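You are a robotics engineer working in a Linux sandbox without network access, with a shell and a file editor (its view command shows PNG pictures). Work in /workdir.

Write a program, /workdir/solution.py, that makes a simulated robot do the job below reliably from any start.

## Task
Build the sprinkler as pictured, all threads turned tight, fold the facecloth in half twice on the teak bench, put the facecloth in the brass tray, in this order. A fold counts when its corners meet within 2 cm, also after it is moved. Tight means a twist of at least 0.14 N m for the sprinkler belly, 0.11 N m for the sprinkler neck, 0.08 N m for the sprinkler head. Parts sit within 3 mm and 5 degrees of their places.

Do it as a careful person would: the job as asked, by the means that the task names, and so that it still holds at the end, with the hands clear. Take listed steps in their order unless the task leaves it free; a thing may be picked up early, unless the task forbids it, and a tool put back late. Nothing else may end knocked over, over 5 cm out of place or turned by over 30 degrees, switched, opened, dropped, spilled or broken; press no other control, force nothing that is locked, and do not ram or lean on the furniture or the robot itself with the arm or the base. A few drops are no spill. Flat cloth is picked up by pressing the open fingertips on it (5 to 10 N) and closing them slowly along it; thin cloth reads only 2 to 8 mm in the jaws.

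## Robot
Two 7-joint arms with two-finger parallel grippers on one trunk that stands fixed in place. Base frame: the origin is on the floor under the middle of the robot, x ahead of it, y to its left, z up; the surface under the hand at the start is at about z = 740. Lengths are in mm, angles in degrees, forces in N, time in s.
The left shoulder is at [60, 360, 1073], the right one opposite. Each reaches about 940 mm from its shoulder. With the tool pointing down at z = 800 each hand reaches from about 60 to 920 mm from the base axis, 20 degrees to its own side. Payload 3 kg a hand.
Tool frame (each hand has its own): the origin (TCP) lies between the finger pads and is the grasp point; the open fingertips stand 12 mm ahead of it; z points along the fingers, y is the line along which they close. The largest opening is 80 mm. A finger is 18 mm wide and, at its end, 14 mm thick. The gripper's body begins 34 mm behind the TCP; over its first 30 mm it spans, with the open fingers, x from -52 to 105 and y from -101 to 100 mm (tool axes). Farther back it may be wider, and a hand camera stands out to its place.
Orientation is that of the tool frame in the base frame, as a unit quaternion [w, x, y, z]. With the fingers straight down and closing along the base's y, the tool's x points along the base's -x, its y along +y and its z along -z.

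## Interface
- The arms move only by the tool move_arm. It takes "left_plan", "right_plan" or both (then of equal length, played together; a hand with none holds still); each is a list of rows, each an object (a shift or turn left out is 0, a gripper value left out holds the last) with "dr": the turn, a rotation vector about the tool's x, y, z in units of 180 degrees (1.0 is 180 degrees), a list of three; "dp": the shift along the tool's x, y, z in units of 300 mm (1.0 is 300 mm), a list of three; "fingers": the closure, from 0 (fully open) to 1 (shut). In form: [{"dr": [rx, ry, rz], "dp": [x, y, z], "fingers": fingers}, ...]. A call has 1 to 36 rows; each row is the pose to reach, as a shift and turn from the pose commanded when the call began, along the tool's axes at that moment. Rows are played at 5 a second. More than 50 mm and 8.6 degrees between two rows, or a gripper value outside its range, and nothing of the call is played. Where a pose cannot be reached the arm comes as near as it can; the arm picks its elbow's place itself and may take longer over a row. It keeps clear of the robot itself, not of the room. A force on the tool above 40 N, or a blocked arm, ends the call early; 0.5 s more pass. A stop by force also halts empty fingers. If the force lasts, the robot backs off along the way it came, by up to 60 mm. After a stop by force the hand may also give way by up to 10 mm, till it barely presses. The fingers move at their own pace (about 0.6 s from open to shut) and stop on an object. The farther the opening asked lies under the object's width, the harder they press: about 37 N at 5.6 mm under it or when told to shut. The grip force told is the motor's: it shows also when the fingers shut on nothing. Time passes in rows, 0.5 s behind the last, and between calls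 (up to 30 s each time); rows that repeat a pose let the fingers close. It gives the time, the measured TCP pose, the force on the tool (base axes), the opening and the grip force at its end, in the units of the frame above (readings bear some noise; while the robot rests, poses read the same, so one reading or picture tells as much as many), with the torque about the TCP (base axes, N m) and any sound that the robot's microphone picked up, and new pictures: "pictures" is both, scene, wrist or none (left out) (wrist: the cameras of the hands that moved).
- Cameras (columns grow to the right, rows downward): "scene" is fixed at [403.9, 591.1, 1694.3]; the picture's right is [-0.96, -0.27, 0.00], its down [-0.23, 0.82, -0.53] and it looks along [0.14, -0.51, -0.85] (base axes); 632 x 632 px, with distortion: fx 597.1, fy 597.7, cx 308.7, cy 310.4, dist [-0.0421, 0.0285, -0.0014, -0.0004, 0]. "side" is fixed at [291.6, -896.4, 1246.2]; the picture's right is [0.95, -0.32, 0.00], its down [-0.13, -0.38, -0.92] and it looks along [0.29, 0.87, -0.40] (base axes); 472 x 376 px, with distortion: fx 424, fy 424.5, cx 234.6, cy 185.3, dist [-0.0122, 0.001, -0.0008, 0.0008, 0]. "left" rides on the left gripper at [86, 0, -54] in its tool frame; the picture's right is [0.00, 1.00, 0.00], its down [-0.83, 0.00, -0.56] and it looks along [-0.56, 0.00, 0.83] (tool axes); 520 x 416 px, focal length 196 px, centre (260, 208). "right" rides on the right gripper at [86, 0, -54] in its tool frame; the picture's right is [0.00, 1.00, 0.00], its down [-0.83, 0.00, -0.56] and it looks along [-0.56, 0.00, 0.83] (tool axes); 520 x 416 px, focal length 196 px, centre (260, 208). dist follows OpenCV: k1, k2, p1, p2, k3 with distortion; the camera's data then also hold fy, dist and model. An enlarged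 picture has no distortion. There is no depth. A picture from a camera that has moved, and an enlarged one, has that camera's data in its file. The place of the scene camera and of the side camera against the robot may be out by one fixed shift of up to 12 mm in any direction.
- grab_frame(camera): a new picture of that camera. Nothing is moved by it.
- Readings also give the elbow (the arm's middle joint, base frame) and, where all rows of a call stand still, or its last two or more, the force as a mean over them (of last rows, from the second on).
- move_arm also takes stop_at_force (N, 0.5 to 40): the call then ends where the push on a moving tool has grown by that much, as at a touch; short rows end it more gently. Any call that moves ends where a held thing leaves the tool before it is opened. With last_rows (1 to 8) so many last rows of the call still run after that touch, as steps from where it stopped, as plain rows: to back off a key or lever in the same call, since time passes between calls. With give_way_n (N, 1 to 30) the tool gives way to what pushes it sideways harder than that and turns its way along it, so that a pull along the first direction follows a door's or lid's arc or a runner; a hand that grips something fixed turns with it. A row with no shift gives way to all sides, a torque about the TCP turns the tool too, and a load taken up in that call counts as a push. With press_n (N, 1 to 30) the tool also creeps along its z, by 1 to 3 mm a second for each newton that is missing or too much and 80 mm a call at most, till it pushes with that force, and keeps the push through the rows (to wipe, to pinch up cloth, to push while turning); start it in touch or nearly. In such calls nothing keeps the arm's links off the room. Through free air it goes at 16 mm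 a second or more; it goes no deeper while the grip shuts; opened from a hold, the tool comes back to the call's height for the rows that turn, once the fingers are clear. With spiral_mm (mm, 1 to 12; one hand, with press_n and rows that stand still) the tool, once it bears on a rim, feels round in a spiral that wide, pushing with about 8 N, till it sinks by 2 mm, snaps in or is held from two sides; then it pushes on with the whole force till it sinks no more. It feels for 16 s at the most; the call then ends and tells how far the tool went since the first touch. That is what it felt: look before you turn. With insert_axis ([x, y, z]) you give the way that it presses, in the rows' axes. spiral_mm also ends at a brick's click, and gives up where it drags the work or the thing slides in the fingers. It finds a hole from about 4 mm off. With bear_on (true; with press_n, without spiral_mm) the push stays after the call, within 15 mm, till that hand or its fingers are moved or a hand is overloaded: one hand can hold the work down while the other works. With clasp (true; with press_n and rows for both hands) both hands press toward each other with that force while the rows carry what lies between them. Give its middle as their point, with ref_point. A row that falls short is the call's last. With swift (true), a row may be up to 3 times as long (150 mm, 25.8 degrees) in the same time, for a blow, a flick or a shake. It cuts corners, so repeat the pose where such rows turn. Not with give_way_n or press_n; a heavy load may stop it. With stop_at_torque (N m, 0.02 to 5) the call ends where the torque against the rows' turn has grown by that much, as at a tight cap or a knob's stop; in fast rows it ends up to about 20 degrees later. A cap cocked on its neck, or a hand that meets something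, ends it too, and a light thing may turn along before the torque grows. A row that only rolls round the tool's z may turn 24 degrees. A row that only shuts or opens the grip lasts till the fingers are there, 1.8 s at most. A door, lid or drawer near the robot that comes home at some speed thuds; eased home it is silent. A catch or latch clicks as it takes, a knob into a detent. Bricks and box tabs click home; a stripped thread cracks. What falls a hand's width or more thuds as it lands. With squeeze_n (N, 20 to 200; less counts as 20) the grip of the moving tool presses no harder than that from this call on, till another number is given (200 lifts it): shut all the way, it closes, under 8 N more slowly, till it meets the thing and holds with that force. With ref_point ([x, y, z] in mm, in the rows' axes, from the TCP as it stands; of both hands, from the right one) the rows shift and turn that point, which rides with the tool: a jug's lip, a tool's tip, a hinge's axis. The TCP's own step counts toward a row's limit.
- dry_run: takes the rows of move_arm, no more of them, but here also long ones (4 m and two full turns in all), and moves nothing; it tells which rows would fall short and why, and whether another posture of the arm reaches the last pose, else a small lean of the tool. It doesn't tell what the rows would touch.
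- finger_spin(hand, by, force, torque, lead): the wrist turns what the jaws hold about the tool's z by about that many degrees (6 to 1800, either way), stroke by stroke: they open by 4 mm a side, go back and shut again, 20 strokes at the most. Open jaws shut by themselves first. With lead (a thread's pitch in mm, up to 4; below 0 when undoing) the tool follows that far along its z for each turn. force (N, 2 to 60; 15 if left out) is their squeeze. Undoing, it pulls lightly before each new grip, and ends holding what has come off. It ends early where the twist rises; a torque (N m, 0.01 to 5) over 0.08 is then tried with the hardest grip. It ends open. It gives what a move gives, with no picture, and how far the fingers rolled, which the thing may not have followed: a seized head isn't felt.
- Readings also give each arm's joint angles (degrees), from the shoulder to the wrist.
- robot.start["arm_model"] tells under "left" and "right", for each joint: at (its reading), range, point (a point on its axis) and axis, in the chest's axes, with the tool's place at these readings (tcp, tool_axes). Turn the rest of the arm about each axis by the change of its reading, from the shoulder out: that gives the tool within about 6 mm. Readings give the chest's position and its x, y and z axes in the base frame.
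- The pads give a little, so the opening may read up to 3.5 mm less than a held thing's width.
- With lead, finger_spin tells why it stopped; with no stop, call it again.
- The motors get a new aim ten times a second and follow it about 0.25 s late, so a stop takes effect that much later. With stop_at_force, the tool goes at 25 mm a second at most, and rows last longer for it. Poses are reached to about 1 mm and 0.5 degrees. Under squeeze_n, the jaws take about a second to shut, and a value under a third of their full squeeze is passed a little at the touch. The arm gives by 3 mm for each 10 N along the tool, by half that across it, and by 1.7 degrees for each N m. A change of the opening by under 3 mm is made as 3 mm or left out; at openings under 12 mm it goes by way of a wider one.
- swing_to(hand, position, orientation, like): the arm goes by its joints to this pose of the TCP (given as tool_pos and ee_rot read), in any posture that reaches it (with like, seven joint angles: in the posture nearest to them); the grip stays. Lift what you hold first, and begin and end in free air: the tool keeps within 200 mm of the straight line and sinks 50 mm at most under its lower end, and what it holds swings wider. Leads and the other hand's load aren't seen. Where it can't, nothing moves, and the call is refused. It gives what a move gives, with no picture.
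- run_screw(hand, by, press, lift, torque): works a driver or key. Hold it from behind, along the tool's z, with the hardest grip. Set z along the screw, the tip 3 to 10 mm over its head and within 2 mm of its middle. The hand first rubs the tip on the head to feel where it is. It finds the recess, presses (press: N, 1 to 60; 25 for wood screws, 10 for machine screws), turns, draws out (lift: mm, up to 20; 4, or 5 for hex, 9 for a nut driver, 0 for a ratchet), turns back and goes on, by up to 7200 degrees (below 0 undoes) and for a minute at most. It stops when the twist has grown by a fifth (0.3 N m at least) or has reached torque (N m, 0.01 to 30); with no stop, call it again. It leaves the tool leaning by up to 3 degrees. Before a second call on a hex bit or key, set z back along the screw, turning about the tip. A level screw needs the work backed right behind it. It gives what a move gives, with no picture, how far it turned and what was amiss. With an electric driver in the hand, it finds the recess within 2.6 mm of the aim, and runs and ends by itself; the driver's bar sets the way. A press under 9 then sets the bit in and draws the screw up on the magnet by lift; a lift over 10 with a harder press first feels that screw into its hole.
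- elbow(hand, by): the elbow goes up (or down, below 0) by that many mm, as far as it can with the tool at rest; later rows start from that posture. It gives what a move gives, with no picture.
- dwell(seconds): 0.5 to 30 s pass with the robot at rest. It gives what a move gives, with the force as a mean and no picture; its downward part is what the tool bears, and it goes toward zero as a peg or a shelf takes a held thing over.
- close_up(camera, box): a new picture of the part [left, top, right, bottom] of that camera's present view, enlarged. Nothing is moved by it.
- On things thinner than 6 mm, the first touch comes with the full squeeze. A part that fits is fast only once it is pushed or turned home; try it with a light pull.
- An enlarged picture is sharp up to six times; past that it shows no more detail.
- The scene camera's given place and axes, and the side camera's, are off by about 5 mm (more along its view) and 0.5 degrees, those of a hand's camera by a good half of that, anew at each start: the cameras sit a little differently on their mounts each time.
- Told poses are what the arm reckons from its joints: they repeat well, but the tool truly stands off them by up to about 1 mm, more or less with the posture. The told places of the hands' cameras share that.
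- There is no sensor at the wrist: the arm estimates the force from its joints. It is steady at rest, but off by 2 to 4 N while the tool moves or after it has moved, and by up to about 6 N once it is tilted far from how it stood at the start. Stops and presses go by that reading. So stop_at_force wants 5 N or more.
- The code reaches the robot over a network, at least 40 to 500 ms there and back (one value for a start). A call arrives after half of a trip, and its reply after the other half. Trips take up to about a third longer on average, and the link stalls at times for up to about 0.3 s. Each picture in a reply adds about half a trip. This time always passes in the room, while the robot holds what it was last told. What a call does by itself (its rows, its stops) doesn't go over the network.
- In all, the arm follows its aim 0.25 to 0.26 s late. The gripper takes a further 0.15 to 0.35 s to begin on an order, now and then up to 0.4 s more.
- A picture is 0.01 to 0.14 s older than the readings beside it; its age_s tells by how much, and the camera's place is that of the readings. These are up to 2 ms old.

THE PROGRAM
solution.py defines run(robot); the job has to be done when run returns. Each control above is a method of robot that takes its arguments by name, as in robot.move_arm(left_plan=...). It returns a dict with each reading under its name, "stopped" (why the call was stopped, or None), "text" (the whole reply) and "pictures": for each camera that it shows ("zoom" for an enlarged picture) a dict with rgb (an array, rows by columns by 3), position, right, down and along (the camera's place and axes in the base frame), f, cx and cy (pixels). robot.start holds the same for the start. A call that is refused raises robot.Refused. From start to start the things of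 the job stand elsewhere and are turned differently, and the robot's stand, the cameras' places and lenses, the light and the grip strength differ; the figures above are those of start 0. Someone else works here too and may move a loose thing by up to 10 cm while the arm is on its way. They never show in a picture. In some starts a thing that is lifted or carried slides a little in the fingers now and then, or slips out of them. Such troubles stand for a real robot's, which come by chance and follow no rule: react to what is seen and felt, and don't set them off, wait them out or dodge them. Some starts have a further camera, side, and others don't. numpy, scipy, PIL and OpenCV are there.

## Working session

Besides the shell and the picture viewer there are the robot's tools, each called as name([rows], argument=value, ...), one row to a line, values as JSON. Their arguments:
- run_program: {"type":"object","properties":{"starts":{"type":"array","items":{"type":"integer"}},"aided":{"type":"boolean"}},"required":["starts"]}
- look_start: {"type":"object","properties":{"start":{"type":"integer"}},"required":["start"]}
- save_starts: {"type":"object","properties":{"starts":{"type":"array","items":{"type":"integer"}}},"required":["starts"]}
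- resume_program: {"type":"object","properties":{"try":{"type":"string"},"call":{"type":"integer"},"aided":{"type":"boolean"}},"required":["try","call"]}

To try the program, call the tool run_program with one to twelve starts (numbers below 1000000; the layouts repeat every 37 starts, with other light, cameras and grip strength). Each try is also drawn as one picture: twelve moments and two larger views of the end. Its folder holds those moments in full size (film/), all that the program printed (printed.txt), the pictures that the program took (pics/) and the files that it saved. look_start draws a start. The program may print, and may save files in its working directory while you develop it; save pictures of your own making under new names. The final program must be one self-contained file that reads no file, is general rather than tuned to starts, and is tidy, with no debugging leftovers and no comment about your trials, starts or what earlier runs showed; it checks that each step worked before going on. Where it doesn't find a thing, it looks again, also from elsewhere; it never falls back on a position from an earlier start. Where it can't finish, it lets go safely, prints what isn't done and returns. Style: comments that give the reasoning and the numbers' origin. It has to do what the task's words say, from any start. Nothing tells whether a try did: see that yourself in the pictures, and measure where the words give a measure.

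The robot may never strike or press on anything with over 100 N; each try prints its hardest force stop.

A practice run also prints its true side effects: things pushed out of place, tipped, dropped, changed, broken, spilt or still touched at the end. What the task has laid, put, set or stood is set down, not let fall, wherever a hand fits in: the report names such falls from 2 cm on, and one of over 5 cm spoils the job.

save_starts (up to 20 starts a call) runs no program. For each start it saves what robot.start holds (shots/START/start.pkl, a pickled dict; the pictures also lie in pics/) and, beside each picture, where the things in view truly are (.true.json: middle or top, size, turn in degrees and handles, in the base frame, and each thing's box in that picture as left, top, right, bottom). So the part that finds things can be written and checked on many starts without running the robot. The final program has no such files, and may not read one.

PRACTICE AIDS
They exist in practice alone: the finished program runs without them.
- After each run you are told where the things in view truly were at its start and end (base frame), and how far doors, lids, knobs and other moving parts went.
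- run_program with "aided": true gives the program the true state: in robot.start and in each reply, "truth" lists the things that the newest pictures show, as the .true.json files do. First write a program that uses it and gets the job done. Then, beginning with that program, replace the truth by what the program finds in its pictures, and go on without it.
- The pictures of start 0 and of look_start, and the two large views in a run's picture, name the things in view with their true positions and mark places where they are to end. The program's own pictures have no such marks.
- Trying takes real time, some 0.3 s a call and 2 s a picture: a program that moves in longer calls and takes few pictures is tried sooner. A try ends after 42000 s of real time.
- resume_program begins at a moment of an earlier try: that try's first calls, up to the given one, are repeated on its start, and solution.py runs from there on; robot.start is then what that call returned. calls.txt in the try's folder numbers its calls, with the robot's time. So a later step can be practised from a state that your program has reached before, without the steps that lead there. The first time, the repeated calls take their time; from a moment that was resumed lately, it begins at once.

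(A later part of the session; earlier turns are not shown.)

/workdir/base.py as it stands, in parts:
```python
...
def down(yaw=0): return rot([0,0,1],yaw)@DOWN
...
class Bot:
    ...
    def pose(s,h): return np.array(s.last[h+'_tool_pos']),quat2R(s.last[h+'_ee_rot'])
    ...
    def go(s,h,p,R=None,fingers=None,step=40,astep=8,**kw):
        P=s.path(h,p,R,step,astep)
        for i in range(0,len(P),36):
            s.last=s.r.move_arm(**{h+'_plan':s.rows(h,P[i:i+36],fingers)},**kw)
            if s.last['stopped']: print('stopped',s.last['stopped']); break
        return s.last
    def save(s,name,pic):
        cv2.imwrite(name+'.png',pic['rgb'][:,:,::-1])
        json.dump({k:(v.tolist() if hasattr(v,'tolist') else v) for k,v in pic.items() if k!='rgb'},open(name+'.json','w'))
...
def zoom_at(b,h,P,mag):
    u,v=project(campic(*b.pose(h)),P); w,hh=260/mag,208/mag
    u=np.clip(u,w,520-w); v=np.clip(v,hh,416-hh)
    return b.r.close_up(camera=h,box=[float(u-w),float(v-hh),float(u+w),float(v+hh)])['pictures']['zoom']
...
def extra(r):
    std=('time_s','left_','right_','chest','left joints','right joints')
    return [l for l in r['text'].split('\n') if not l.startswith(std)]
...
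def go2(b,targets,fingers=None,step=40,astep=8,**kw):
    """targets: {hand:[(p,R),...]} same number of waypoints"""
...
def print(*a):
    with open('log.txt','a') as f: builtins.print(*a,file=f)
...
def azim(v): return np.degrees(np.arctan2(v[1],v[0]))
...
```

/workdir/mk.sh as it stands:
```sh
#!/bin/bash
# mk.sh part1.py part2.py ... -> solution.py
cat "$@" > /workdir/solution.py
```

run_program(starts=[27], aided=true)

```text
start 27: the program ran to its end; ended at 166 s after 28 calls; force stops 2, the hardest at 45 N; side effects: none; picture: runs/013_start27/film.png
truly, at the start (base frame, mm): sprinkler foot middle [474.0, 288.0, 769.0], turned 44.0 degrees; sieve thimble middle [413.0, 395.0, 762.0], turned -58.0 degrees; petal collar middle [382.0, 302.0, 755.0], turned 128.0 degrees; sprinkler belly middle [586.0, 361.0, 786.0], turned -88.0 degrees; sprinkler neck middle [490.0, 371.0, 804.0], turned -88.0 degrees; sprinkler head middle [347.0, 400.0, 763.0], turned -22.0 degrees; facecloth middle [591.0, -355.0, 761.0], its own corners [[550.0, -270.0, 774.0], [631.0, -246.0, 743.0], [623.0, -301.0, 766.0], [483.0, -403.0, 748.0]], 27% lying open; teak bench top [683.0, 178.0, 740.0], turned -90.0 degrees; towel tray top [448.0, 56.0, 744.0], turned -89.0 degrees; sprinkler board middle [487.0, 303.0, 745.0], turned -88.0 degrees; sprinkler leaflet middle [821.0, 241.0, 873.0], turned -94.0 degrees; brass tray middle [448.0, 56.0, 749.0], turned -89.0 degrees
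truly, at the end (base frame, mm): sprinkler foot middle [480.0, 291.0, 769.0], turned 8.0 degrees; sieve thimble middle [413.0, 395.0, 762.0], turned -58.0 degrees; petal collar middle [382.0, 302.0, 755.0], turned 128.0 degrees; sprinkler belly middle [480.0, 291.0, 816.0], turned -91.0 degrees; sprinkler neck middle [491.0, 371.0, 804.0], turned -88.0 degrees; sprinkler head middle [347.0, 401.0, 763.0], turned -22.0 degrees; facecloth middle [591.0, -355.0, 761.0], its own corners [[550.0, -270.0, 774.0], [631.0, -246.0, 743.0], [623.0, -301.0, 766.0], [483.0, -403.0, 748.0]], 27% lying open; teak bench top [683.0, 178.0, 740.0], turned -90.0 degrees; towel tray top [448.0, 56.0, 744.0], turned -89.0 degrees; sprinkler board middle [487.0, 303.0, 745.0], turned -88.0 degrees; brass tray middle [448.0, 56.0, 749.0], turned -89.0 degrees; sprinkler leaflet middle [821.0, 241.0, 873.0], turned -94.0 degrees
```

```bash
cd /workdir; cat runs/013_start27/log.txt
```

```text
{'name': 'sprinkler belly', 'centre': [586.0, 361.0, 786.0], 'size': [57.0, 57.0, 72.0], 'yaw': -88.0, 'tilt': 0, 'foot_top_z': [750.0, 822.0]}
stopped stopped in row 3 (left hand): the force on the tool changed by as much as was asked; the commanded pose now lies on the row's line, as far along as the tool got
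left t=9.8 pos=[588.0, 362.2, 817.5] F=[-5.0, 3.1, 11.3] T=[0.02, -0.2, 0.05] w=19.2 g=26.9 stop=stopped in row 1 (left hand): the held thing left the ['stopped in row 1 (left hand): the held thing left the tool; the commanded pose is now the measured one']
stopped stopped in row 5 (left hand): the force on the tool passed its limit at 40 N (the readings are from after the stop); the commanded pose is now the measured one
left t=15.8 pos=[475.1, 288.0, 850.3] F=[-1.8, -1.1, 3.1] T=[0.2, -0.1, -0.11] w=19.2 g=27.0 stop=stopped in row 5 (left hand): the force on the tool  ['stopped in row 5 (left hand): the force on the tool passed its limit at 40 N (the readings are from after the stop); the commanded pose is now the measured one']
   [('foot', [473.0, 288.0, 769.0], 44.0, 0), ('belly', [473.0, 288.0, 820.0], -90.0, 0)]
stopped stopped in row 2 (left hand): the force on the tool changed by as much as was asked; the commanded pose now lies on the row's line, as far along as the tool got
left t=17.9 pos=[475.0, 288.1, 850.2] F=[-0.9, -1.2, 2.8] T=[0.3, -0.1, -0.12] w=19.2 g=26.8 stop=stopped in row 2 (left hand): the force on the tool  ["stopped in row 2 (left hand): the force on the tool changed by as much as was asked; the commanded pose now lies on the row's line, as far along as the tool got"]
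   [('foot', [473.0, 288.0, 769.0], 44.0, 0), ('belly', [473.0, 288.0, 820.0], -90.0, 0)]
left t=35.0 pos=[478.8, 292.3, 850.3] F=[-3.3, -1.0, 2.1] T=[0.02, -0.38, -0.14] w=19.2 g=27.5 stop=stopped in row 6 (left hand): the force on the too ['the left tool went since the first touch: [3.1, 4.1, 0.1]', 'stopped in row 6 (left hand): the force on the tool passed its limit at 45 N (the readings are from after the stop); the commanded pose is now the measured one']
   [('foot', [476.0, 292.0, 769.0], 74.0, 1), ('belly', [477.0, 292.0, 820.0], -90.0, 1)]
left t=44.4 pos=[480.2, 292.9, 849.6] F=[-1.4, -0.9, -0.2] T=[0.12, -0.12, 0.04] w=31.2 g=0.0 stop=None ['fingers rolled: 180.0', 'strokes: 2']
   [('foot', [481.0, 292.0, 769.0], 48.0, 0), ('belly', [481.0, 292.0, 819.0], 90.0, 0)]
left t=68.5 pos=[480.2, 291.3, 849.4] F=[-0.1, -1.1, -0.8] T=[0.24, 0.16, -0.06] w=31.2 g=0.0 stop=None ['fingers rolled: 180.0', 'strokes: 3']
   [('foot', [480.0, 291.0, 769.0], 36.0, 0), ('belly', [480.0, 291.0, 819.0], -89.0, 0)]
left t=92.6 pos=[480.0, 291.0, 848.5] F=[1.3, -2.1, 0.6] T=[0.22, 0.09, -0.2] w=31.2 g=0.1 stop=None ['fingers rolled: 180.0', 'strokes: 3']
   [('foot', [480.0, 291.0, 769.0], 35.0, 0), ('belly', [480.0, 291.0, 818.0], 90.0, 0)]
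left t=116.7 pos=[480.8, 291.4, 848.2] F=[-0.3, -1.7, 2.7] T=[0.23, 0.02, -0.09] w=31.2 g=0.1 stop=None ['fingers rolled: 180.0', 'strokes: 3']
   [('foot', [480.0, 290.0, 769.0], 30.0, 0), ('belly', [480.0, 290.0, 817.0], -90.0, 0)]
left t=140.8 pos=[481.4, 291.3, 847.6] F=[-0.7, -1.6, 1.7] T=[0.13, 0.03, 0.0] w=31.2 g=0.1 stop=None ['fingers rolled: 180.0', 'strokes: 3']
   [('foot', [482.0, 291.0, 769.0], 18.0, 0), ('belly', [482.0, 291.0, 817.0], 89.0, 0)]
left t=164.9 pos=[480.7, 291.2, 847.0] F=[-0.9, -1.1, 0.3] T=[0.24, 0.05, -0.07] w=31.2 g=0.1 stop=None ['fingers rolled: 180.0', 'strokes: 3']
   [('foot', [480.0, 291.0, 769.0], 8.0, 0), ('belly', [480.0, 291.0, 816.0], -91.0, 0)]
```

```bash
cd /workdir
cat > dev.py <<'E'
def tr(b,name,cam='left'):
    for c in (cam,'scene','side','right'):
        try: r=b.r.grab_frame(camera=c)
        except b.r.Refused: continue
        for t in r['truth']:
            if t['name'].split()[-1]==name: return t
def sh(b,*names):
    r=b.r.grab_frame(camera='left')
    print('  ',[(t['name'].split()[1],t['centre'],t['yaw'],t['tilt']) for t in r['truth'] if t['name'].split()[-1] in names])
def say(b,tag='',h='left'):
    r=b.last; p,R=b.pose(h)
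    print(tag,'t=%.0f'%r['time_s'],r[h+'_tool_pos'],'yaw %.1f'%azim(-R[:,0]),'F',r[h+'_contact_force'],'T',r[h+'_ft_torque'],'w',r[h+'_grip_width'],'g',r[h+'_finger_force'],[x[:110] for x in extra(r) if not x.startswith('stops so')])
def roll(b,by,step=12,h='left',hold=0,**kw):
    n=int(np.ceil(abs(by)/step))
    b.last=b.r.move_arm(**{h+'_plan':[{'dr':[0,0,by*min(k,n)/n/180]} for k in range(1,n+1+hold)]},**kw)
E
cat > e2.py <<'E'
def run(robot):
    b=Bot(robot); h='left'
    print(robot.start['arm_model']['left']['range'])
    R=down(150)
    b.go(h,b.pose(h)[0],down(75))
    for k in range(3):
        c=np.array(tr(b,'belly')['centre'])
        b.go(h,[c[0],c[1],900],R,fingers=0.5)
        if np.linalg.norm(c-tr(b,'belly')['centre'])<2: break
        print('moved')
    b.go(h,[c[0],c[1],820],R,step=25,stop_at_force=8); say(b,'down'); print(b.last['left_joint angles'])
    b.last=robot.move_arm(left_plan=[{'fingers':1}]*3); say(b,'grip')
    F=np.array(tr(b,'foot')['centre'])
    b.go(h,[c[0],c[1],940],R); b.go(h,[F[0],F[1],940],R); b.go(h,[F[0],F[1],864],R,step=20); say(b,'over')
    sh(b,'belly','foot')
    b.go(h,[F[0],F[1],850],R,step=2,stop_at_force=6); say(b,'touch');sh(b,'belly','foot')
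    for k in range(4):
        for j in range(2):
            roll(b,135,press_n=8,stop_at_torque=0.1); say(b,'roll'); sh(b,'belly','foot')
            if b.last['stopped']: break
        if b.last['stopped']: break
        b.last=robot.move_arm(left_plan=[{'fingers':0.6}]*3); roll(b,-270,23)
        b.last=robot.move_arm(left_plan=[{'fingers':1}]*3); say(b,'regrip')
    b.last=robot.move_arm(left_plan=[{}]*10,press_n=25); say(b,'press')
    for k in range(12):
        roll(b,6,3,hold=3,press_n=25); say(b,'tight'); sh(b,'belly','foot')
E
./mk.sh base.py dev.py e2.py
```

```text
(no output)
```

run_program(starts=[27], aided=true)

```text
start 27: the program ran to its end; ended at 62 s after 40 calls; force stops 0; side effects: sprinkler belly is still touched; picture: runs/014_start27/film.png
truly, at the start (base frame, mm): sprinkler foot middle [474.0, 288.0, 769.0], turned 44.0 degrees; sieve thimble middle [413.0, 395.0, 762.0], turned -58.0 degrees; petal collar middle [382.0, 302.0, 755.0], turned 128.0 degrees; sprinkler belly middle [586.0, 361.0, 786.0], turned -88.0 degrees; sprinkler neck middle [490.0, 371.0, 804.0], turned -88.0 degrees; sprinkler head middle [347.0, 400.0, 763.0], turned -22.0 degrees; facecloth middle [591.0, -355.0, 761.0], its own corners [[550.0, -270.0, 774.0], [631.0, -246.0, 743.0], [623.0, -301.0, 766.0], [483.0, -403.0, 748.0]], 27% lying open; teak bench top [683.0, 178.0, 740.0], turned -90.0 degrees; towel tray top [448.0, 56.0, 744.0], turned -89.0 degrees; sprinkler board middle [487.0, 303.0, 745.0], turned -88.0 degrees; sprinkler leaflet middle [821.0, 241.0, 873.0], turned -94.0 degrees; brass tray middle [448.0, 56.0, 749.0], turned -89.0 degrees
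truly, at the end (base frame, mm): sprinkler foot middle [475.0, 288.0, 769.0], turned 43.0 degrees; sieve thimble middle [413.0, 395.0, 762.0], turned -58.0 degrees; petal collar middle [383.0, 303.0, 755.0], turned 128.0 degrees; sprinkler belly middle [475.0, 288.0, 819.0], turned -177.0 degrees; sprinkler neck middle [491.0, 372.0, 804.0], turned -88.0 degrees; sprinkler head middle [347.0, 401.0, 763.0], turned -22.0 degrees; facecloth middle [591.0, -355.0, 761.0], its own corners [[550.0, -270.0, 774.0], [631.0, -246.0, 743.0], [623.0, -301.0, 766.0], [483.0, -403.0, 748.0]], 27% lying open; teak bench top [683.0, 178.0, 740.0], turned -90.0 degrees; towel tray top [448.0, 56.0, 744.0], turned -89.0 degrees; sprinkler board middle [488.0, 303.0, 745.0], turned -88.0 degrees; brass tray middle [448.0, 56.0, 749.0], turned -89.0 degrees; sprinkler leaflet middle [821.0, 241.0, 873.0], turned -94.0 degrees
```

```bash
cd /workdir; cat runs/014_start27/log.txt
```

```text
[[-164.0, 164.0], [-99.0, 99.0], [-164.0, 164.0], [6.0, 174.0], [-164.0, 164.0], [-33.0, 179.0], [-209.0, 119.0]]
down t=13 [586.4, 361.0, 820.8] yaw 149.7 F [1.1, -0.9, 2.8] T [0.11, 0.03, 0.08] w 40.0 g 0.1 []
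[-104.8, -75.4, 101.6, 125.0, 84.4, 72.4, 102.3]
grip t=15 [586.1, 360.9, 820.6] yaw 149.7 F [-1.0, -0.3, 3.2] T [0.14, -0.13, 0.0] w 19.2 g 27.0 []
over t=21 [473.5, 287.7, 864.2] yaw 149.7 F [-0.1, 0.3, 1.5] T [0.01, -0.11, -0.05] w 19.2 g 26.6 []
   [('foot', [474.0, 288.0, 769.0], 44.0, 0), ('belly', [473.0, 287.0, 830.0], -89.0, 1)]
stopped stopped in row 7 (left hand): the force on the tool changed by as much as was asked; the commanded pose now lies on the row's line, as far along as the tool got
touch t=24 [473.9, 287.6, 854.3] yaw 149.7 F [1.2, -1.4, 3.0] T [0.04, 0.15, -0.11] w 19.2 g 26.9 ['stopped in row 7 (left hand): the force on the tool changed by as much as was asked; the commanded pose now li']
   [('foot', [473.0, 287.0, 769.0], 44.0, 0), ('belly', [473.0, 288.0, 820.0], -89.0, 0)]
roll t=26 [473.7, 287.5, 854.1] yaw 135.0 F [0.2, -1.0, 3.0] T [0.09, 0.03, -0.12] w 19.2 g 27.0 ['stopped in row 3 (left hand): the torque grew by the amount asked; the commanded pose is now the measured one']
   [('foot', [473.0, 288.0, 769.0], 43.0, 0), ('belly', [473.0, 288.0, 820.0], -104.0, 0)]
press t=30 [474.2, 287.4, 849.9] yaw 135.0 F [-4.4, -2.9, 22.5] T [0.14, 0.01, 0.04] w 19.2 g 26.9 []
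tight t=32 [474.2, 287.5, 849.9] yaw 128.8 F [-1.6, -2.9, 23.7] T [0.04, 0.23, -0.01] w 19.2 g 27.1 []
   [('foot', [474.0, 288.0, 769.0], 43.0, 0), ('belly', [474.0, 288.0, 820.0], -111.0, 0)]
tight t=35 [474.2, 287.6, 849.9] yaw 122.8 F [-1.0, -4.0, 22.0] T [0.16, 0.35, -0.15] w 19.2 g 27.3 []
   [('foot', [474.0, 288.0, 769.0], 43.0, 0), ('belly', [474.0, 288.0, 820.0], -117.0, 0)]
tight t=38 [474.4, 287.7, 849.9] yaw 116.9 F [-4.4, -3.5, 24.8] T [0.13, 0.09, -0.05] w 19.2 g 27.1 []
   [('foot', [474.0, 288.0, 769.0], 43.0, 0), ('belly', [474.0, 288.0, 820.0], -123.0, 0)]
tight t=40 [474.5, 287.7, 849.9] yaw 110.8 F [-4.5, -0.7, 25.0] T [0.01, 0.08, 0.08] w 19.2 g 26.7 []
   [('foot', [474.0, 288.0, 769.0], 43.0, 0), ('belly', [474.0, 288.0, 820.0], -129.0, 0)]
tight t=43 [474.5, 287.8, 849.8] yaw 105.0 F [-3.8, -3.6, 24.5] T [0.29, -0.01, -0.05] w 19.2 g 26.8 []
   [('foot', [474.0, 288.0, 769.0], 43.0, 0), ('belly', [474.0, 288.0, 820.0], -135.0, 0)]
tight t=45 [474.4, 287.8, 849.8] yaw 99.0 F [0.5, -1.6, 24.0] T [0.26, 0.29, -0.09] w 19.2 g 26.9 []
   [('foot', [474.0, 288.0, 769.0], 43.0, 0), ('belly', [474.0, 288.0, 820.0], -141.0, 0)]
tight t=48 [474.4, 287.7, 849.8] yaw 92.6 F [-3.1, 0.3, 24.7] T [0.07, 0.03, -0.06] w 19.2 g 27.0 []
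   [('foot', [474.0, 288.0, 769.0], 43.0, 0), ('belly', [474.0, 288.0, 820.0], -147.0, 0)]
tight t=51 [474.4, 287.7, 849.8] yaw 86.7 F [-1.7, -0.6, 23.2] T [0.19, 0.12, -0.11] w 19.2 g 26.9 []
   [('foot', [474.0, 288.0, 769.0], 43.0, 0), ('belly', [474.0, 288.0, 820.0], -153.0, 0)]
tight t=53 [474.3, 287.8, 849.7] yaw 80.8 F [-1.2, -1.8, 24.8] T [0.12, 0.08, -0.04] w 19.2 g 26.6 []
   [('foot', [474.0, 288.0, 769.0], 43.0, 0), ('belly', [474.0, 288.0, 819.0], -159.0, 0)]
tight t=56 [474.4, 287.7, 849.7] yaw 74.9 F [-1.8, -1.0, 23.2] T [0.29, 0.07, -0.07] w 19.2 g 26.8 []
   [('foot', [475.0, 288.0, 769.0], 43.0, 0), ('belly', [475.0, 288.0, 819.0], -165.0, 0)]
tight t=58 [474.4, 287.7, 849.7] yaw 68.7 F [-3.6, -1.3, 23.5] T [0.23, 0.07, -0.06] w 19.2 g 27.3 []
   [('foot', [475.0, 288.0, 769.0], 43.0, 0), ('belly', [475.0, 288.0, 819.0], -171.0, 0)]
tight t=61 [474.4, 287.8, 849.7] yaw 63.0 F [-1.8, -1.4, 24.6] T [0.08, 0.14, -0.05] w 19.2 g 27.1 []
   [('foot', [475.0, 288.0, 769.0], 43.0, 0), ('belly', [475.0, 288.0, 819.0], -177.0, 0)]
```

```bash
cd /workdir
cat > e2.py <<'E'
def run(robot):
    b=Bot(robot); h='left'
    for k in range(4):
        b.last=robot.dwell(seconds=3); say(b,'dwell')
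    print(b.last['text'])
    for k in range(3):
        for j in range(4):
            roll(b,60,press_n=25,stop_at_torque=0.35); say(b,'roll'); sh(b,'belly','foot')
            if b.last['stopped']: break
        if b.last['stopped']: break
        b.last=robot.move_arm(left_plan=[{'fingers':0.6}]*3); roll(b,-240,23); say(b,'back')
        b.last=robot.move_arm(left_plan=[{'fingers':1}]*3); say(b,'regrip')
    for k in range(8):
        roll(b,6,3,hold=3,press_n=25); say(b,'tight'); sh(b,'belly','foot')
E
./mk.sh base.py dev.py e2.py
```

```text
(no output)
```

resume_program(try="014_start27", call=39, aided=true)

```text
start 27: the program ran to its end; ended at 154 s after 53 calls; force stops 0; side effects: sprinkler belly is still touched; picture: runs/015_start27/film.png
truly, at the start (base frame, mm): sprinkler foot middle [474.0, 288.0, 769.0], turned 44.0 degrees; sieve thimble middle [413.0, 395.0, 762.0], turned -58.0 degrees; petal collar middle [382.0, 302.0, 755.0], turned 128.0 degrees; sprinkler belly middle [586.0, 361.0, 786.0], turned -88.0 degrees; sprinkler neck middle [490.0, 371.0, 804.0], turned -88.0 degrees; sprinkler head middle [347.0, 400.0, 763.0], turned -22.0 degrees; facecloth middle [591.0, -355.0, 761.0], its own corners [[550.0, -270.0, 774.0], [631.0, -246.0, 743.0], [623.0, -301.0, 766.0], [483.0, -403.0, 748.0]], 27% lying open; teak bench top [683.0, 178.0, 740.0], turned -90.0 degrees; towel tray top [448.0, 56.0, 744.0], turned -89.0 degrees; sprinkler board middle [487.0, 303.0, 745.0], turned -88.0 degrees; sprinkler leaflet middle [821.0, 241.0, 873.0], turned -94.0 degrees; brass tray middle [448.0, 56.0, 749.0], turned -89.0 degrees
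truly, at the end (base frame, mm): sprinkler foot middle [479.0, 288.0, 769.0], turned 43.0 degrees; sieve thimble middle [414.0, 395.0, 762.0], turned -58.0 degrees; petal collar middle [383.0, 302.0, 755.0], turned 128.0 degrees; sprinkler belly middle [479.0, 288.0, 819.0], turned 131.0 degrees; sprinkler neck middle [492.0, 371.0, 804.0], turned -88.0 degrees; sprinkler head middle [348.0, 401.0, 763.0], turned -22.0 degrees; facecloth middle [591.0, -355.0, 761.0], its own corners [[550.0, -270.0, 774.0], [631.0, -246.0, 743.0], [623.0, -301.0, 766.0], [483.0, -403.0, 748.0]], 27% lying open; teak bench top [683.0, 178.0, 740.0], turned -90.0 degrees; towel tray top [448.0, 56.0, 744.0], turned -89.0 degrees; sprinkler board middle [488.0, 303.0, 745.0], turned -88.0 degrees; brass tray middle [448.0, 56.0, 749.0], turned -89.0 degrees; sprinkler leaflet middle [821.0, 241.0, 873.0], turned -94.0 degrees
```

```bash
cd /workdir; cat runs/015_start27/log.txt
```

```text
dwell t=65 [474.2, 288.0, 849.8] yaw 62.9 F [-1.6, -1.2, 24.4] T [0.09, 0.14, -0.04] w 19.2 g 27.0 []
dwell t=69 [474.3, 288.1, 849.8] yaw 62.9 F [-1.4, -1.1, 24.4] T [0.08, 0.13, -0.04] w 19.2 g 27.0 []
dwell t=73 [474.3, 288.1, 849.8] yaw 62.9 F [-1.2, -1.0, 24.5] T [0.09, 0.14, -0.05] w 19.2 g 26.5 []
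dwell t=77 [474.3, 288.1, 849.8] yaw 62.9 F [-1.2, -0.9, 24.4] T [0.08, 0.14, -0.06] w 19.2 g 26.9 []
time_s: 76.8
left_tool_pos: [474.3, 288.1, 849.8]
left_ee_rot: [0.001, -0.522, 0.853, 0.0]
left_contact_force: [-1.2, -0.9, 24.4]
left_mean force: [-1.28, -0.94, 24.45]
left_ft_torque: [0.08, 0.14, -0.06]
left_grip_width: 19.2
left_finger_force: 26.9
left_joint angles: [-78.7, -65.5, 96.2, 145.4, 80.3, 66.5, 22.2]
left_elbow: [83.1, 58.0, 1196.0]
right_tool_pos: [588.2, -220.7, 1050.7]
right_ee_rot: [0.0, 0.0, 1.0, 0.001]
right_contact_force: [0.6, 1.2, -3.1]
right_mean force: [0.57, 1.13, -3.08]
right_ft_torque: [-0.1, 0.02, 0.12]
right_grip_width: 80.0
right_finger_force: 0.0
right_joint angles: [10.4, 1.0, 4.4, 120.4, -0.1, 58.5, 14.8]
right_elbow: [145.0, -337.9, 1387.1]
chest position: [-0.5, -0.2, 1073.0]
chest axes: [[1.0, 0.0, 0.0004], [0.0, 1.0, 0.0002], [-0.0004, -0.0002, 1.0]]
roll t=79 [474.1, 288.3, 849.6] yaw 3.0 F [-3.9, 0.6, 23.2] T [0.01, 0.03, -0.03] w 19.2 g 26.8 []
   [('foot', [475.0, 288.0, 769.0], 43.0, 0), ('belly', [475.0, 288.0, 819.0], 123.0, 0)]
roll t=81 [474.6, 288.7, 849.3] yaw -57.2 F [-1.8, 3.2, 24.7] T [-0.1, 0.24, -0.03] w 19.2 g 26.7 []
   [('foot', [475.0, 288.0, 769.0], 43.0, 0), ('belly', [475.0, 288.0, 819.0], 63.0, 0)]
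roll t=84 [475.4, 288.9, 849.2] yaw -117.2 F [-0.3, 1.1, 24.4] T [0.12, -0.07, -0.02] w 19.2 g 26.4 []
   [('foot', [475.0, 288.0, 769.0], 43.0, 0), ('belly', [475.0, 288.0, 819.0], 3.0, 0)]
roll t=86 [475.9, 288.3, 848.8] yaw -177.4 F [0.5, -0.3, 23.2] T [0.25, 0.05, -0.08] w 19.2 g 27.3 []
   [('foot', [475.0, 288.0, 769.0], 43.0, 0), ('belly', [475.0, 288.0, 819.0], -57.0, 0)]
back t=93 [475.1, 288.8, 848.7] yaw 63.1 F [2.6, 1.2, 20.4] T [0.33, 0.22, -0.2] w 29.9 g 5.3 []
regrip t=95 [475.1, 288.2, 849.8] yaw 62.9 F [1.2, -2.0, 23.5] T [0.18, 0.06, -0.2] w 19.2 g 26.6 []
roll t=98 [475.2, 288.2, 849.5] yaw 2.9 F [-1.9, -1.8, 24.9] T [0.27, -0.29, -0.09] w 19.2 g 26.4 []
   [('foot', [475.0, 288.0, 769.0], 43.0, 0), ('belly', [475.0, 288.0, 819.0], 121.0, 0)]
roll t=100 [475.3, 288.2, 849.3] yaw -57.0 F [-2.0, -2.0, 27.3] T [0.21, 0.19, -0.1] w 19.2 g 26.6 []
   [('foot', [475.0, 288.0, 769.0], 43.0, 0), ('belly', [475.0, 288.0, 819.0], 61.0, 0)]
roll t=103 [475.4, 288.2, 849.1] yaw -116.9 F [-0.2, 0.6, 26.2] T [0.3, 0.08, -0.1] w 19.2 g 27.1 []
   [('foot', [475.0, 288.0, 769.0], 43.0, 0), ('belly', [475.0, 288.0, 819.0], 1.0, 0)]
roll t=106 [475.4, 288.0, 848.9] yaw -177.1 F [3.4, -0.4, 25.6] T [0.28, 0.26, -0.2] w 19.2 g 27.3 []
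   [('foot', [475.0, 288.0, 769.0], 43.0, 0), ('belly', [475.0, 288.0, 819.0], -59.0, 0)]
back t=112 [475.0, 288.8, 848.6] yaw 62.6 F [1.9, -2.3, 19.8] T [0.35, 0.07, -0.04] w 29.8 g 5.1 []
regrip t=114 [475.9, 288.6, 850.0] yaw 62.9 F [0.9, -1.3, 1.2] T [0.28, 0.01, -0.12] w 19.2 g 27.2 ['stopped in row 2 (left hand): the held thing left the tool; the commanded pose is now the measured one']
roll t=116 [476.4, 288.4, 849.6] yaw 3.0 F [-4.0, -2.9, 25.0] T [0.2, 0.29, -0.12] w 19.2 g 27.2 []
   [('foot', [476.0, 288.0, 769.0], 43.0, 0), ('belly', [476.0, 288.0, 819.0], 121.0, 0)]
roll t=118 [476.4, 288.4, 849.3] yaw -57.0 F [-5.3, 0.3, 28.2] T [0.04, 0.06, -0.05] w 19.2 g 27.1 []
   [('foot', [476.0, 288.0, 769.0], 43.0, 0), ('belly', [476.0, 288.0, 819.0], 61.0, 0)]
roll t=121 [476.5, 288.4, 849.0] yaw -117.1 F [-4.0, -0.9, 25.3] T [-0.01, 0.18, -0.09] w 19.2 g 27.1 []
   [('foot', [477.0, 288.0, 769.0], 43.0, 0), ('belly', [477.0, 288.0, 819.0], 1.0, 0)]
roll t=124 [476.6, 288.3, 848.8] yaw -176.9 F [-2.9, 1.3, 26.8] T [0.24, 0.33, -0.04] w 19.2 g 27.5 []
   [('foot', [477.0, 288.0, 769.0], 43.0, 0), ('belly', [477.0, 288.0, 819.0], -59.0, 0)]
back t=130 [476.3, 288.4, 848.7] yaw 62.7 F [0.3, -2.6, 17.4] T [0.2, 0.18, 0.02] w 30.6 g 7.7 []
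regrip t=132 [476.9, 287.7, 849.9] yaw 62.9 F [0.0, -1.9, 2.3] T [0.22, 0.03, -0.07] w 19.4 g 26.8 ['stopped in row 2 (left hand): the held thing left the tool; the commanded pose is now the measured one']
tight t=134 [477.2, 287.8, 849.8] yaw 57.0 F [-5.6, -2.7, 24.3] T [0.19, 0.03, -0.04] w 19.4 g 26.9 []
   [('foot', [477.0, 288.0, 769.0], 43.0, 0), ('belly', [477.0, 288.0, 819.0], 173.0, 0)]
tight t=137 [477.5, 287.9, 849.6] yaw 51.4 F [-6.1, -2.7, 27.0] T [0.08, 0.05, -0.15] w 19.4 g 26.1 []
   [('foot', [478.0, 288.0, 769.0], 43.0, 0), ('belly', [478.0, 288.0, 819.0], 167.0, 0)]
tight t=140 [477.8, 288.1, 849.6] yaw 45.4 F [-6.0, -2.8, 24.6] T [0.11, 0.06, -0.1] w 19.4 g 26.7 []
   [('foot', [478.0, 288.0, 769.0], 43.0, 0), ('belly', [478.0, 288.0, 819.0], 161.0, 0)]
tight t=142 [477.9, 288.1, 849.6] yaw 39.2 F [-2.4, -1.5, 23.6] T [0.19, 0.03, -0.11] w 19.4 g 26.6 []
   [('foot', [478.0, 288.0, 769.0], 43.0, 0), ('belly', [478.0, 288.0, 819.0], 155.0, 0)]
tight t=145 [477.9, 288.2, 849.5] yaw 33.1 F [-3.6, -1.9, 26.5] T [0.25, 0.06, -0.07] w 19.4 g 26.9 []
   [('foot', [479.0, 288.0, 769.0], 43.0, 0), ('belly', [479.0, 288.0, 819.0], 149.0, 0)]
tight t=148 [478.0, 288.2, 849.5] yaw 27.2 F [-4.0, -1.7, 24.7] T [0.32, 0.24, -0.12] w 19.4 g 26.5 []
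   [('foot', [479.0, 288.0, 769.0], 43.0, 0), ('belly', [479.0, 288.0, 819.0], 143.0, 0)]
tight t=150 [478.0, 288.3, 849.5] yaw 21.0 F [-1.6, -2.0, 25.2] T [0.24, 0.09, -0.09] w 19.4 g 27.7 []
   [('foot', [479.0, 288.0, 769.0], 43.0, 0), ('belly', [479.0, 288.0, 819.0], 137.0, 0)]
tight t=153 [478.0, 288.4, 849.5] yaw 15.1 F [-1.3, -1.5, 24.5] T [0.07, 0.07, -0.08] w 19.4 g 27.0 []
   [('foot', [479.0, 288.0, 769.0], 43.0, 0), ('belly', [479.0, 288.0, 819.0], 131.0, 0)]
```

```bash
cd /workdir
cat >> dev.py <<'E'
def relieve(b,h='left',f=None):
    F=b.last[h+'_contact_force'][2]
    b.last=b.r.move_arm(**{h+'_plan':[{'dp':[0,0,-max(F-1,0)*0.3/300]}]*2})
E
cat > e2.py <<'E'
def run(robot):
    b=Bot(robot); h='left'
    relieve(b); say(b,'relieved')
    for k in range(5):
        for j in range(4):
            roll(b,60,press_n=20,stop_at_torque=0.35); say(b,'roll'); sh(b,'belly','foot')
            if b.last['stopped']: break
        if b.last['stopped']: break
        relieve(b); say(b,'relieved')
        b.last=robot.move_arm(left_plan=[{'fingers':0.6}]*3); roll(b,-240,23); say(b,'back')
        b.last=robot.move_arm(left_plan=[{'fingers':1}]*3); say(b,'regrip')
    for k in range(8):
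        roll(b,6,3,hold=3,press_n=25); say(b,'tight'); sh(b,'belly','foot')
E
./mk.sh base.py dev.py e2.py
```

```text
(no output)
```

resume_program(try="014_start27", call=39, aided=true)

```text
start 27: the program ran to its end; ended at 171 s after 71 calls; force stops 0; side effects: sprinkler belly is still touched; picture: runs/016_start27/film.png
truly, at the start (base frame, mm): sprinkler foot middle [474.0, 288.0, 769.0], turned 44.0 degrees; sieve thimble middle [413.0, 395.0, 762.0], turned -58.0 degrees; petal collar middle [382.0, 302.0, 755.0], turned 128.0 degrees; sprinkler belly middle [586.0, 361.0, 786.0], turned -88.0 degrees; sprinkler neck middle [490.0, 371.0, 804.0], turned -88.0 degrees; sprinkler head middle [347.0, 400.0, 763.0], turned -22.0 degrees; facecloth middle [591.0, -355.0, 761.0], its own corners [[550.0, -270.0, 774.0], [631.0, -246.0, 743.0], [623.0, -301.0, 766.0], [483.0, -403.0, 748.0]], 27% lying open; teak bench top [683.0, 178.0, 740.0], turned -90.0 degrees; towel tray top [448.0, 56.0, 744.0], turned -89.0 degrees; sprinkler board middle [487.0, 303.0, 745.0], turned -88.0 degrees; sprinkler leaflet middle [821.0, 241.0, 873.0], turned -94.0 degrees; brass tray middle [448.0, 56.0, 749.0], turned -89.0 degrees
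truly, at the end (base frame, mm): sprinkler foot middle [480.0, 292.0, 769.0], turned 17.0 degrees; sieve thimble middle [415.0, 395.0, 762.0], turned -58.0 degrees; petal collar middle [384.0, 303.0, 755.0], turned 128.0 degrees; sprinkler belly middle [480.0, 292.0, 816.0], turned -116.0 degrees; sprinkler neck middle [492.0, 371.0, 804.0], turned -89.0 degrees; sprinkler head middle [349.0, 401.0, 763.0], turned -23.0 degrees; facecloth middle [591.0, -355.0, 761.0], its own corners [[550.0, -270.0, 774.0], [631.0, -246.0, 743.0], [623.0, -301.0, 766.0], [483.0, -403.0, 748.0]], 27% lying open; teak bench top [683.0, 178.0, 740.0], turned -90.0 degrees; towel tray top [448.0, 56.0, 744.0], turned -89.0 degrees; sprinkler board middle [489.0, 303.0, 745.0], turned -89.0 degrees; brass tray middle [448.0, 56.0, 749.0], turned -89.0 degrees; sprinkler leaflet middle [821.0, 241.0, 873.0], turned -94.0 degrees
```

```bash
cd /workdir; cat runs/016_start27/log.txt | paste - - | sed "s/\[('foot', //; s/('belly', //" | cut -c1-260
```

```text
relieved t=62 [473.9, 288.0, 849.9] yaw 62.9 F [1.2, -0.4, 6.1] T [0.1, -0.04, -0.03] w 19.2 g 26.8 []	roll t=64 [473.9, 288.5, 849.6] yaw 2.9 F [-1.8, -2.0, 19.3] T [0.38, 0.07, -0.18] w 19.2 g 27.0 []
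   [475.0, 288.0, 769.0], 43.0, 0), [475.0, 288.0, 819.0], 123.0, 0)]	roll t=67 [474.5, 288.8, 849.3] yaw -57.1 F [-2.8, -0.9, 18.2] T [0.28, 0.2, -0.11] w 19.2 g 27.0 []
   [475.0, 288.0, 769.0], 43.0, 0), [475.0, 288.0, 819.0], 63.0, 0)]	roll t=70 [475.4, 288.8, 849.2] yaw -117.1 F [1.4, -3.4, 19.2] T [0.43, 0.11, -0.08] w 19.2 g 26.5 []
   [475.0, 288.0, 769.0], 43.0, 0), [475.0, 288.0, 819.0], 3.0, 0)]	roll t=73 [475.8, 288.0, 849.0] yaw -177.0 F [-1.1, 2.5, 19.2] T [0.23, -0.06, -0.01] w 19.2 g 26.8 []
   [475.0, 288.0, 769.0], 43.0, 0), [475.0, 288.0, 819.0], -57.0, 0)]	relieved t=75 [474.2, 287.7, 849.0] yaw -177.1 F [3.4, 0.0, 3.6] T [0.19, -0.06, 0.01] w 19.2 g 27.2 []
back t=80 [473.5, 287.8, 848.1] yaw 62.9 F [-1.3, 0.5, 1.9] T [-0.06, -0.13, -0.12] w 32.2 g 0.1 []	regrip t=82 [473.6, 287.6, 849.7] yaw 62.8 F [-0.4, 1.3, 3.9] T [-0.1, 0.11, -0.16] w 19.7 g 27.4 []
roll t=84 [474.0, 287.6, 848.9] yaw 2.9 F [-3.8, -1.6, 20.6] T [-0.01, 0.03, 0.0] w 19.6 g 27.5 []	   [474.0, 287.0, 769.0], 43.0, 0), [474.0, 287.0, 818.0], -93.0, 0)]
roll t=86 [474.1, 287.4, 848.7] yaw -57.0 F [-2.4, -2.2, 19.7] T [0.26, 0.22, -0.06] w 19.5 g 27.6 []	   [474.0, 287.0, 769.0], 43.0, 0), [474.0, 287.0, 818.0], -153.0, 0)]
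roll t=89 [474.3, 287.3, 848.5] yaw -117.2 F [-7.8, -2.8, 27.1] T [0.29, 0.17, -0.11] w 19.5 g 26.8 []	   [474.0, 287.0, 769.0], 43.0, 0), [474.0, 287.0, 818.0], 146.0, 0)]
roll t=92 [474.0, 287.9, 848.3] yaw -177.3 F [-4.9, -1.4, 18.4] T [0.21, -0.08, -0.12] w 19.5 g 27.4 []	   [474.0, 288.0, 769.0], 43.0, 0), [474.0, 288.0, 818.0], 86.0, 0)]
relieved t=94 [473.5, 288.0, 848.4] yaw -177.3 F [0.0, -0.3, 2.3] T [0.28, -0.11, -0.15] w 19.5 g 27.5 []	back t=99 [473.5, 288.1, 848.2] yaw 63.3 F [1.0, -1.9, 0.3] T [0.25, 0.04, -0.08] w 31.5 g 0.1 []
regrip t=100 [473.1, 287.7, 849.3] yaw 62.9 F [-1.1, -3.6, 1.6] T [0.38, -0.07, -0.14] w 19.2 g 26.4 []	roll t=102 [473.3, 287.9, 847.9] yaw 2.6 F [-3.8, 0.1, 22.0] T [0.11, 0.29, -0.02] w 19.2 g 27.2 []
   [473.0, 288.0, 769.0], 45.0, 0), [473.0, 288.0, 818.0], 33.0, 0)]	roll t=106 [473.7, 288.2, 847.7] yaw -57.2 F [-2.9, -3.3, 19.6] T [0.28, 0.03, -0.06] w 19.2 g 27.0 []
   [474.0, 288.0, 769.0], 45.0, 0), [474.0, 288.0, 817.0], -27.0, 0)]	roll t=108 [473.9, 288.2, 847.4] yaw -117.1 F [-3.6, 1.2, 17.9] T [0.08, -0.15, -0.01] w 19.2 g 27.0 []
   [474.0, 288.0, 769.0], 45.0, 0), [474.0, 288.0, 817.0], -87.0, 0)]	roll t=111 [474.2, 288.0, 847.2] yaw -177.1 F [-5.2, 0.4, 22.0] T [0.11, 0.01, -0.02] w 19.2 g 26.7 []
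   [474.0, 288.0, 769.0], 45.0, 0), [474.0, 287.0, 817.0], -147.0, 0)]	relieved t=114 [473.9, 287.6, 848.6] yaw -177.4 F [0.0, 0.1, -0.1] T [-0.07, -0.06, -0.12] w 19.2 g 27.2 []
back t=120 [473.4, 287.9, 849.0] yaw 62.9 F [-1.8, -1.5, 3.0] T [0.15, -0.2, -0.15] w 32.2 g 0.0 []	regrip t=122 [473.4, 287.9, 849.0] yaw 62.8 F [-1.1, -1.5, 3.8] T [0.26, -0.1, -0.07] w 19.2 g 27.0 []
roll t=123 [474.1, 287.9, 847.7] yaw 2.9 F [-3.9, -0.6, 21.5] T [0.26, -0.06, -0.12] w 19.2 g 27.4 []	   [474.0, 288.0, 769.0], 45.0, 0), [474.0, 288.0, 817.0], 153.0, 0)]
roll t=126 [474.2, 287.7, 847.2] yaw -57.0 F [-3.9, -3.3, 19.8] T [0.23, 0.01, -0.08] w 19.2 g 27.0 []	   [474.0, 288.0, 769.0], 45.0, 0), [474.0, 288.0, 817.0], 93.0, 0)]
roll t=129 [474.3, 287.7, 846.6] yaw -117.2 F [-6.3, -3.6, 23.2] T [0.56, 0.2, -0.09] w 19.2 g 26.7 []	   [474.0, 288.0, 769.0], 45.0, 0), [474.0, 288.0, 816.0], 33.0, 0)]
roll t=132 [474.3, 287.9, 846.3] yaw -177.3 F [-5.6, 2.3, 21.7] T [0.23, 0.06, -0.05] w 19.2 g 26.8 []	   [475.0, 288.0, 769.0], 45.0, 0), [475.0, 288.0, 816.0], -27.0, 0)]
relieved t=134 [473.6, 287.6, 847.6] yaw -177.4 F [-1.1, -0.5, 2.5] T [0.13, 0.01, -0.07] w 19.2 g 27.0 []	back t=140 [473.6, 286.9, 848.0] yaw 63.1 F [-0.6, -1.5, 0.6] T [0.21, -0.11, -0.14] w 32.2 g 0.1 []
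regrip t=142 [473.5, 287.2, 847.8] yaw 62.7 F [0.1, -1.4, 0.3] T [0.12, -0.07, -0.13] w 19.2 g 27.5 []	roll t=144 [474.5, 288.2, 846.3] yaw 3.2 F [-3.7, -1.8, 17.1] T [0.37, -0.04, 0.17] w 19.2 g 27.0 []
   [475.0, 288.0, 769.0], 44.0, 0), [475.0, 288.0, 816.0], -86.0, 0)]	roll t=148 [474.9, 287.1, 846.4] yaw -56.6 F [-0.3, -2.7, 19.8] T [0.25, 0.16, 0.06] w 19.7 g 27.4 []
   [474.0, 288.0, 769.0], 35.0, 0), [474.0, 288.0, 816.0], -98.0, 0)]	roll t=150 [474.8, 286.6, 846.6] yaw -76.5 F [-0.5, -1.9, 3.7] T [0.24, -0.03, -0.11] w 19.7 g 26.7 ['stopped in row 4 (left hand): the torque grew by the amount asked; the commanded pose is
   [474.0, 290.0, 769.0], 37.0, 0), [474.0, 290.0, 816.0], -95.0, 0)]	tight t=152 [475.7, 286.6, 846.2] yaw -82.1 F [-6.1, -0.1, 25.4] T [0.24, 0.03, 0.09] w 19.8 g 27.1 []
   [475.0, 290.0, 769.0], 35.0, 0), [475.0, 290.0, 816.0], -98.0, 0)]	tight t=155 [476.2, 286.3, 846.2] yaw -88.2 F [-5.6, -2.6, 27.1] T [0.36, 0.06, -0.11] w 19.7 g 27.3 []
   [476.0, 291.0, 769.0], 33.0, 0), [476.0, 291.0, 816.0], -100.0, 0)]	tight t=158 [475.9, 285.9, 846.2] yaw -94.3 F [-4.4, -2.7, 25.4] T [0.29, 0.12, 0.04] w 19.5 g 27.1 []
   [476.0, 291.0, 769.0], 33.0, 0), [476.0, 291.0, 816.0], -100.0, 0)]	tight t=160 [475.7, 285.9, 846.2] yaw -100.3 F [-5.4, -2.4, 24.8] T [0.26, 0.13, 0.05] w 19.2 g 27.1 []
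   [477.0, 291.0, 769.0], 32.0, 0), [477.0, 291.0, 816.0], -101.0, 0)]	tight t=163 [476.1, 286.8, 846.2] yaw -105.8 F [-2.6, 0.0, 23.4] T [0.43, 0.24, 0.16] w 19.2 g 27.0 []
   [478.0, 292.0, 769.0], 28.0, 0), [478.0, 292.0, 816.0], -105.0, 0)]	tight t=165 [476.6, 287.1, 846.1] yaw -111.8 F [-1.5, -0.4, 24.9] T [0.23, 0.27, 0.25] w 19.2 g 27.1 []
   [479.0, 292.0, 769.0], 24.0, 0), [479.0, 292.0, 816.0], -109.0, 0)]	tight t=168 [477.0, 287.4, 846.1] yaw -117.7 F [-1.3, -1.1, 25.1] T [0.44, 0.0, 0.24] w 19.4 g 27.3 []
   [480.0, 292.0, 769.0], 18.0, 0), [480.0, 292.0, 816.0], -115.0, 0)]	tight t=170 [476.3, 287.0, 846.1] yaw -124.1 F [-3.2, -1.6, 23.2] T [0.44, 0.1, 0.15] w 19.6 g 26.4 []
   [480.0, 292.0, 769.0], 17.0, 0), [480.0, 292.0, 816.0], -116.0, 0)]	
```

```bash
cd /workdir
tail -3 runs/016_start27/calls.txt
cat >> dev.py <<'E'
def fing(b,f,n=3,h='left',**kw): b.last=b.r.move_arm(**{h+'_plan':[{'fingers':f}]*n},**kw)
def up(b,d,h='left'):
    n=int(np.ceil(abs(d)/40)); b.last=b.r.move_arm(**{h+'_plan':[{'dp':[0,0,-d*k/n/300]} for k in range(1,n+1)]})
def toyaw(b,p,yaw,h='left',**kw):
    y0=azim(-b.pose(h)[1][:,0]); 
    if y0>110: y0-=360
    p0=b.pose(h)[0]; n=int(abs(yaw-y0)//100)+1
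    go2(b,{h:[(p0+(np.array(p)-p0)*k/n,down(y0+(yaw-y0)*k/n)) for k in range(1,n+1)]},**kw)
def pick(b,name,zg,opening,yaw,high=1010):
    h='left'
    for k in range(3):
        c=np.array(tr(b,name)['centre'])
        toyaw(b,[c[0],c[1],high],yaw,fingers=1-opening/80)
        b.go(h,[c[0],c[1],zg+50])
        if np.linalg.norm(c-tr(b,name)['centre'])<2: break
        print('moved'); b.go(h,[c[0],c[1],high])
    b.go(h,[c[0],c[1],zg],step=25,stop_at_force=8); say(b,'down')
    fing(b,1); say(b,'grip'); b.go(h,[c[0],c[1],high])
def screw(b,names,w,press=20,strokes=6):
    for k in range(strokes):
        for j in range(4):
            roll(b,60,press_n=press); say(b,'roll'); sh(b,*names)
        relieve(b); fing(b,1-(w+12)/80); roll(b,-240,23); fing(b,1); say(b,'regrip')
E
cat > e2.py <<'E'
def run(robot):
    b=Bot(robot); h='left'
    relieve(b); fing(b,0.5); up(b,150); S=np.array(tr(b,'belly')['centre']); print(S)
    pick(b,'thimble',779,30,-90)
    toyaw(b,[S[0],S[1],1010],0); b.go(h,[S[0],S[1],886]); sh(b,'belly','thimble')
    b.go(h,[S[0],S[1],862],step=3,stop_at_force=6); say(b,'thimble in'); sh(b,'belly','thimble')
    fing(b,0.6); up(b,40);  sh(b,'belly','thimble'); b.save('z_a',zoom_at(b,h,[S[0],S[1],850],4)); up(b,100)
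    S=np.array(tr(b,'belly')['centre'])
    pick(b,'neck',840,30,0,high=1010)
    toyaw(b,[S[0],S[1],1010],60); b.go(h,[S[0],S[1],958]); sh(b,'belly','thimble','neck')
    b.go(h,[S[0],S[1],928],step=3,stop_at_force=6); say(b,'neck on'); sh(b,'belly','thimble','neck')
    screw(b,('foot','belly','neck'),11,strokes=5)
E
./mk.sh base.py dev.py e2.py
```

```text
108 168.3 s grab_frame
109 170.5 s move_arm
110 170.9 s grab_frame
```

resume_program(try="016_start27", call=109, aided=true)

```text
start 27: the program ran to its end; ended at 320 s after 94 calls; force stops 0; side effects: sprinkler neck is still touched; picture: runs/017_start27/film.png
truly, at the start (base frame, mm): sprinkler foot middle [474.0, 288.0, 769.0], turned 44.0 degrees; sieve thimble middle [413.0, 395.0, 762.0], turned -58.0 degrees; petal collar middle [382.0, 302.0, 755.0], turned 128.0 degrees; sprinkler belly middle [586.0, 361.0, 786.0], turned -88.0 degrees; sprinkler neck middle [490.0, 371.0, 804.0], turned -88.0 degrees; sprinkler head middle [347.0, 400.0, 763.0], turned -22.0 degrees; facecloth middle [591.0, -355.0, 761.0], its own corners [[550.0, -270.0, 774.0], [631.0, -246.0, 743.0], [623.0, -301.0, 766.0], [483.0, -403.0, 748.0]], 27% lying open; teak bench top [683.0, 178.0, 740.0], turned -90.0 degrees; towel tray top [448.0, 56.0, 744.0], turned -89.0 degrees; sprinkler board middle [487.0, 303.0, 745.0], turned -88.0 degrees; sprinkler leaflet middle [821.0, 241.0, 873.0], turned -94.0 degrees; brass tray middle [448.0, 56.0, 749.0], turned -89.0 degrees
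truly, at the end (base frame, mm): sprinkler foot middle [483.0, 293.0, 769.0], turned 10.0 degrees; sieve thimble middle [481.0, 294.0, 850.0], turned 24.0 degrees; petal collar middle [385.0, 303.0, 755.0], turned 128.0 degrees; sprinkler belly middle [482.0, 294.0, 817.0], turned -123.0 degrees; sprinkler neck middle [481.0, 295.0, 897.0], turned -36.0 degrees; sprinkler head middle [349.0, 401.0, 763.0], turned -23.0 degrees; facecloth middle [591.0, -355.0, 761.0], its own corners [[550.0, -270.0, 774.0], [631.0, -246.0, 743.0], [623.0, -301.0, 766.0], [483.0, -403.0, 748.0]], 27% lying open; teak bench top [683.0, 178.0, 740.0], turned -90.0 degrees; towel tray top [448.0, 56.0, 744.0], turned -89.0 degrees; sprinkler board middle [490.0, 303.0, 745.0], turned -89.0 degrees; brass tray middle [448.0, 56.0, 749.0], turned -89.0 degrees; sprinkler leaflet middle [821.0, 241.0, 873.0], turned -94.0 degrees
```

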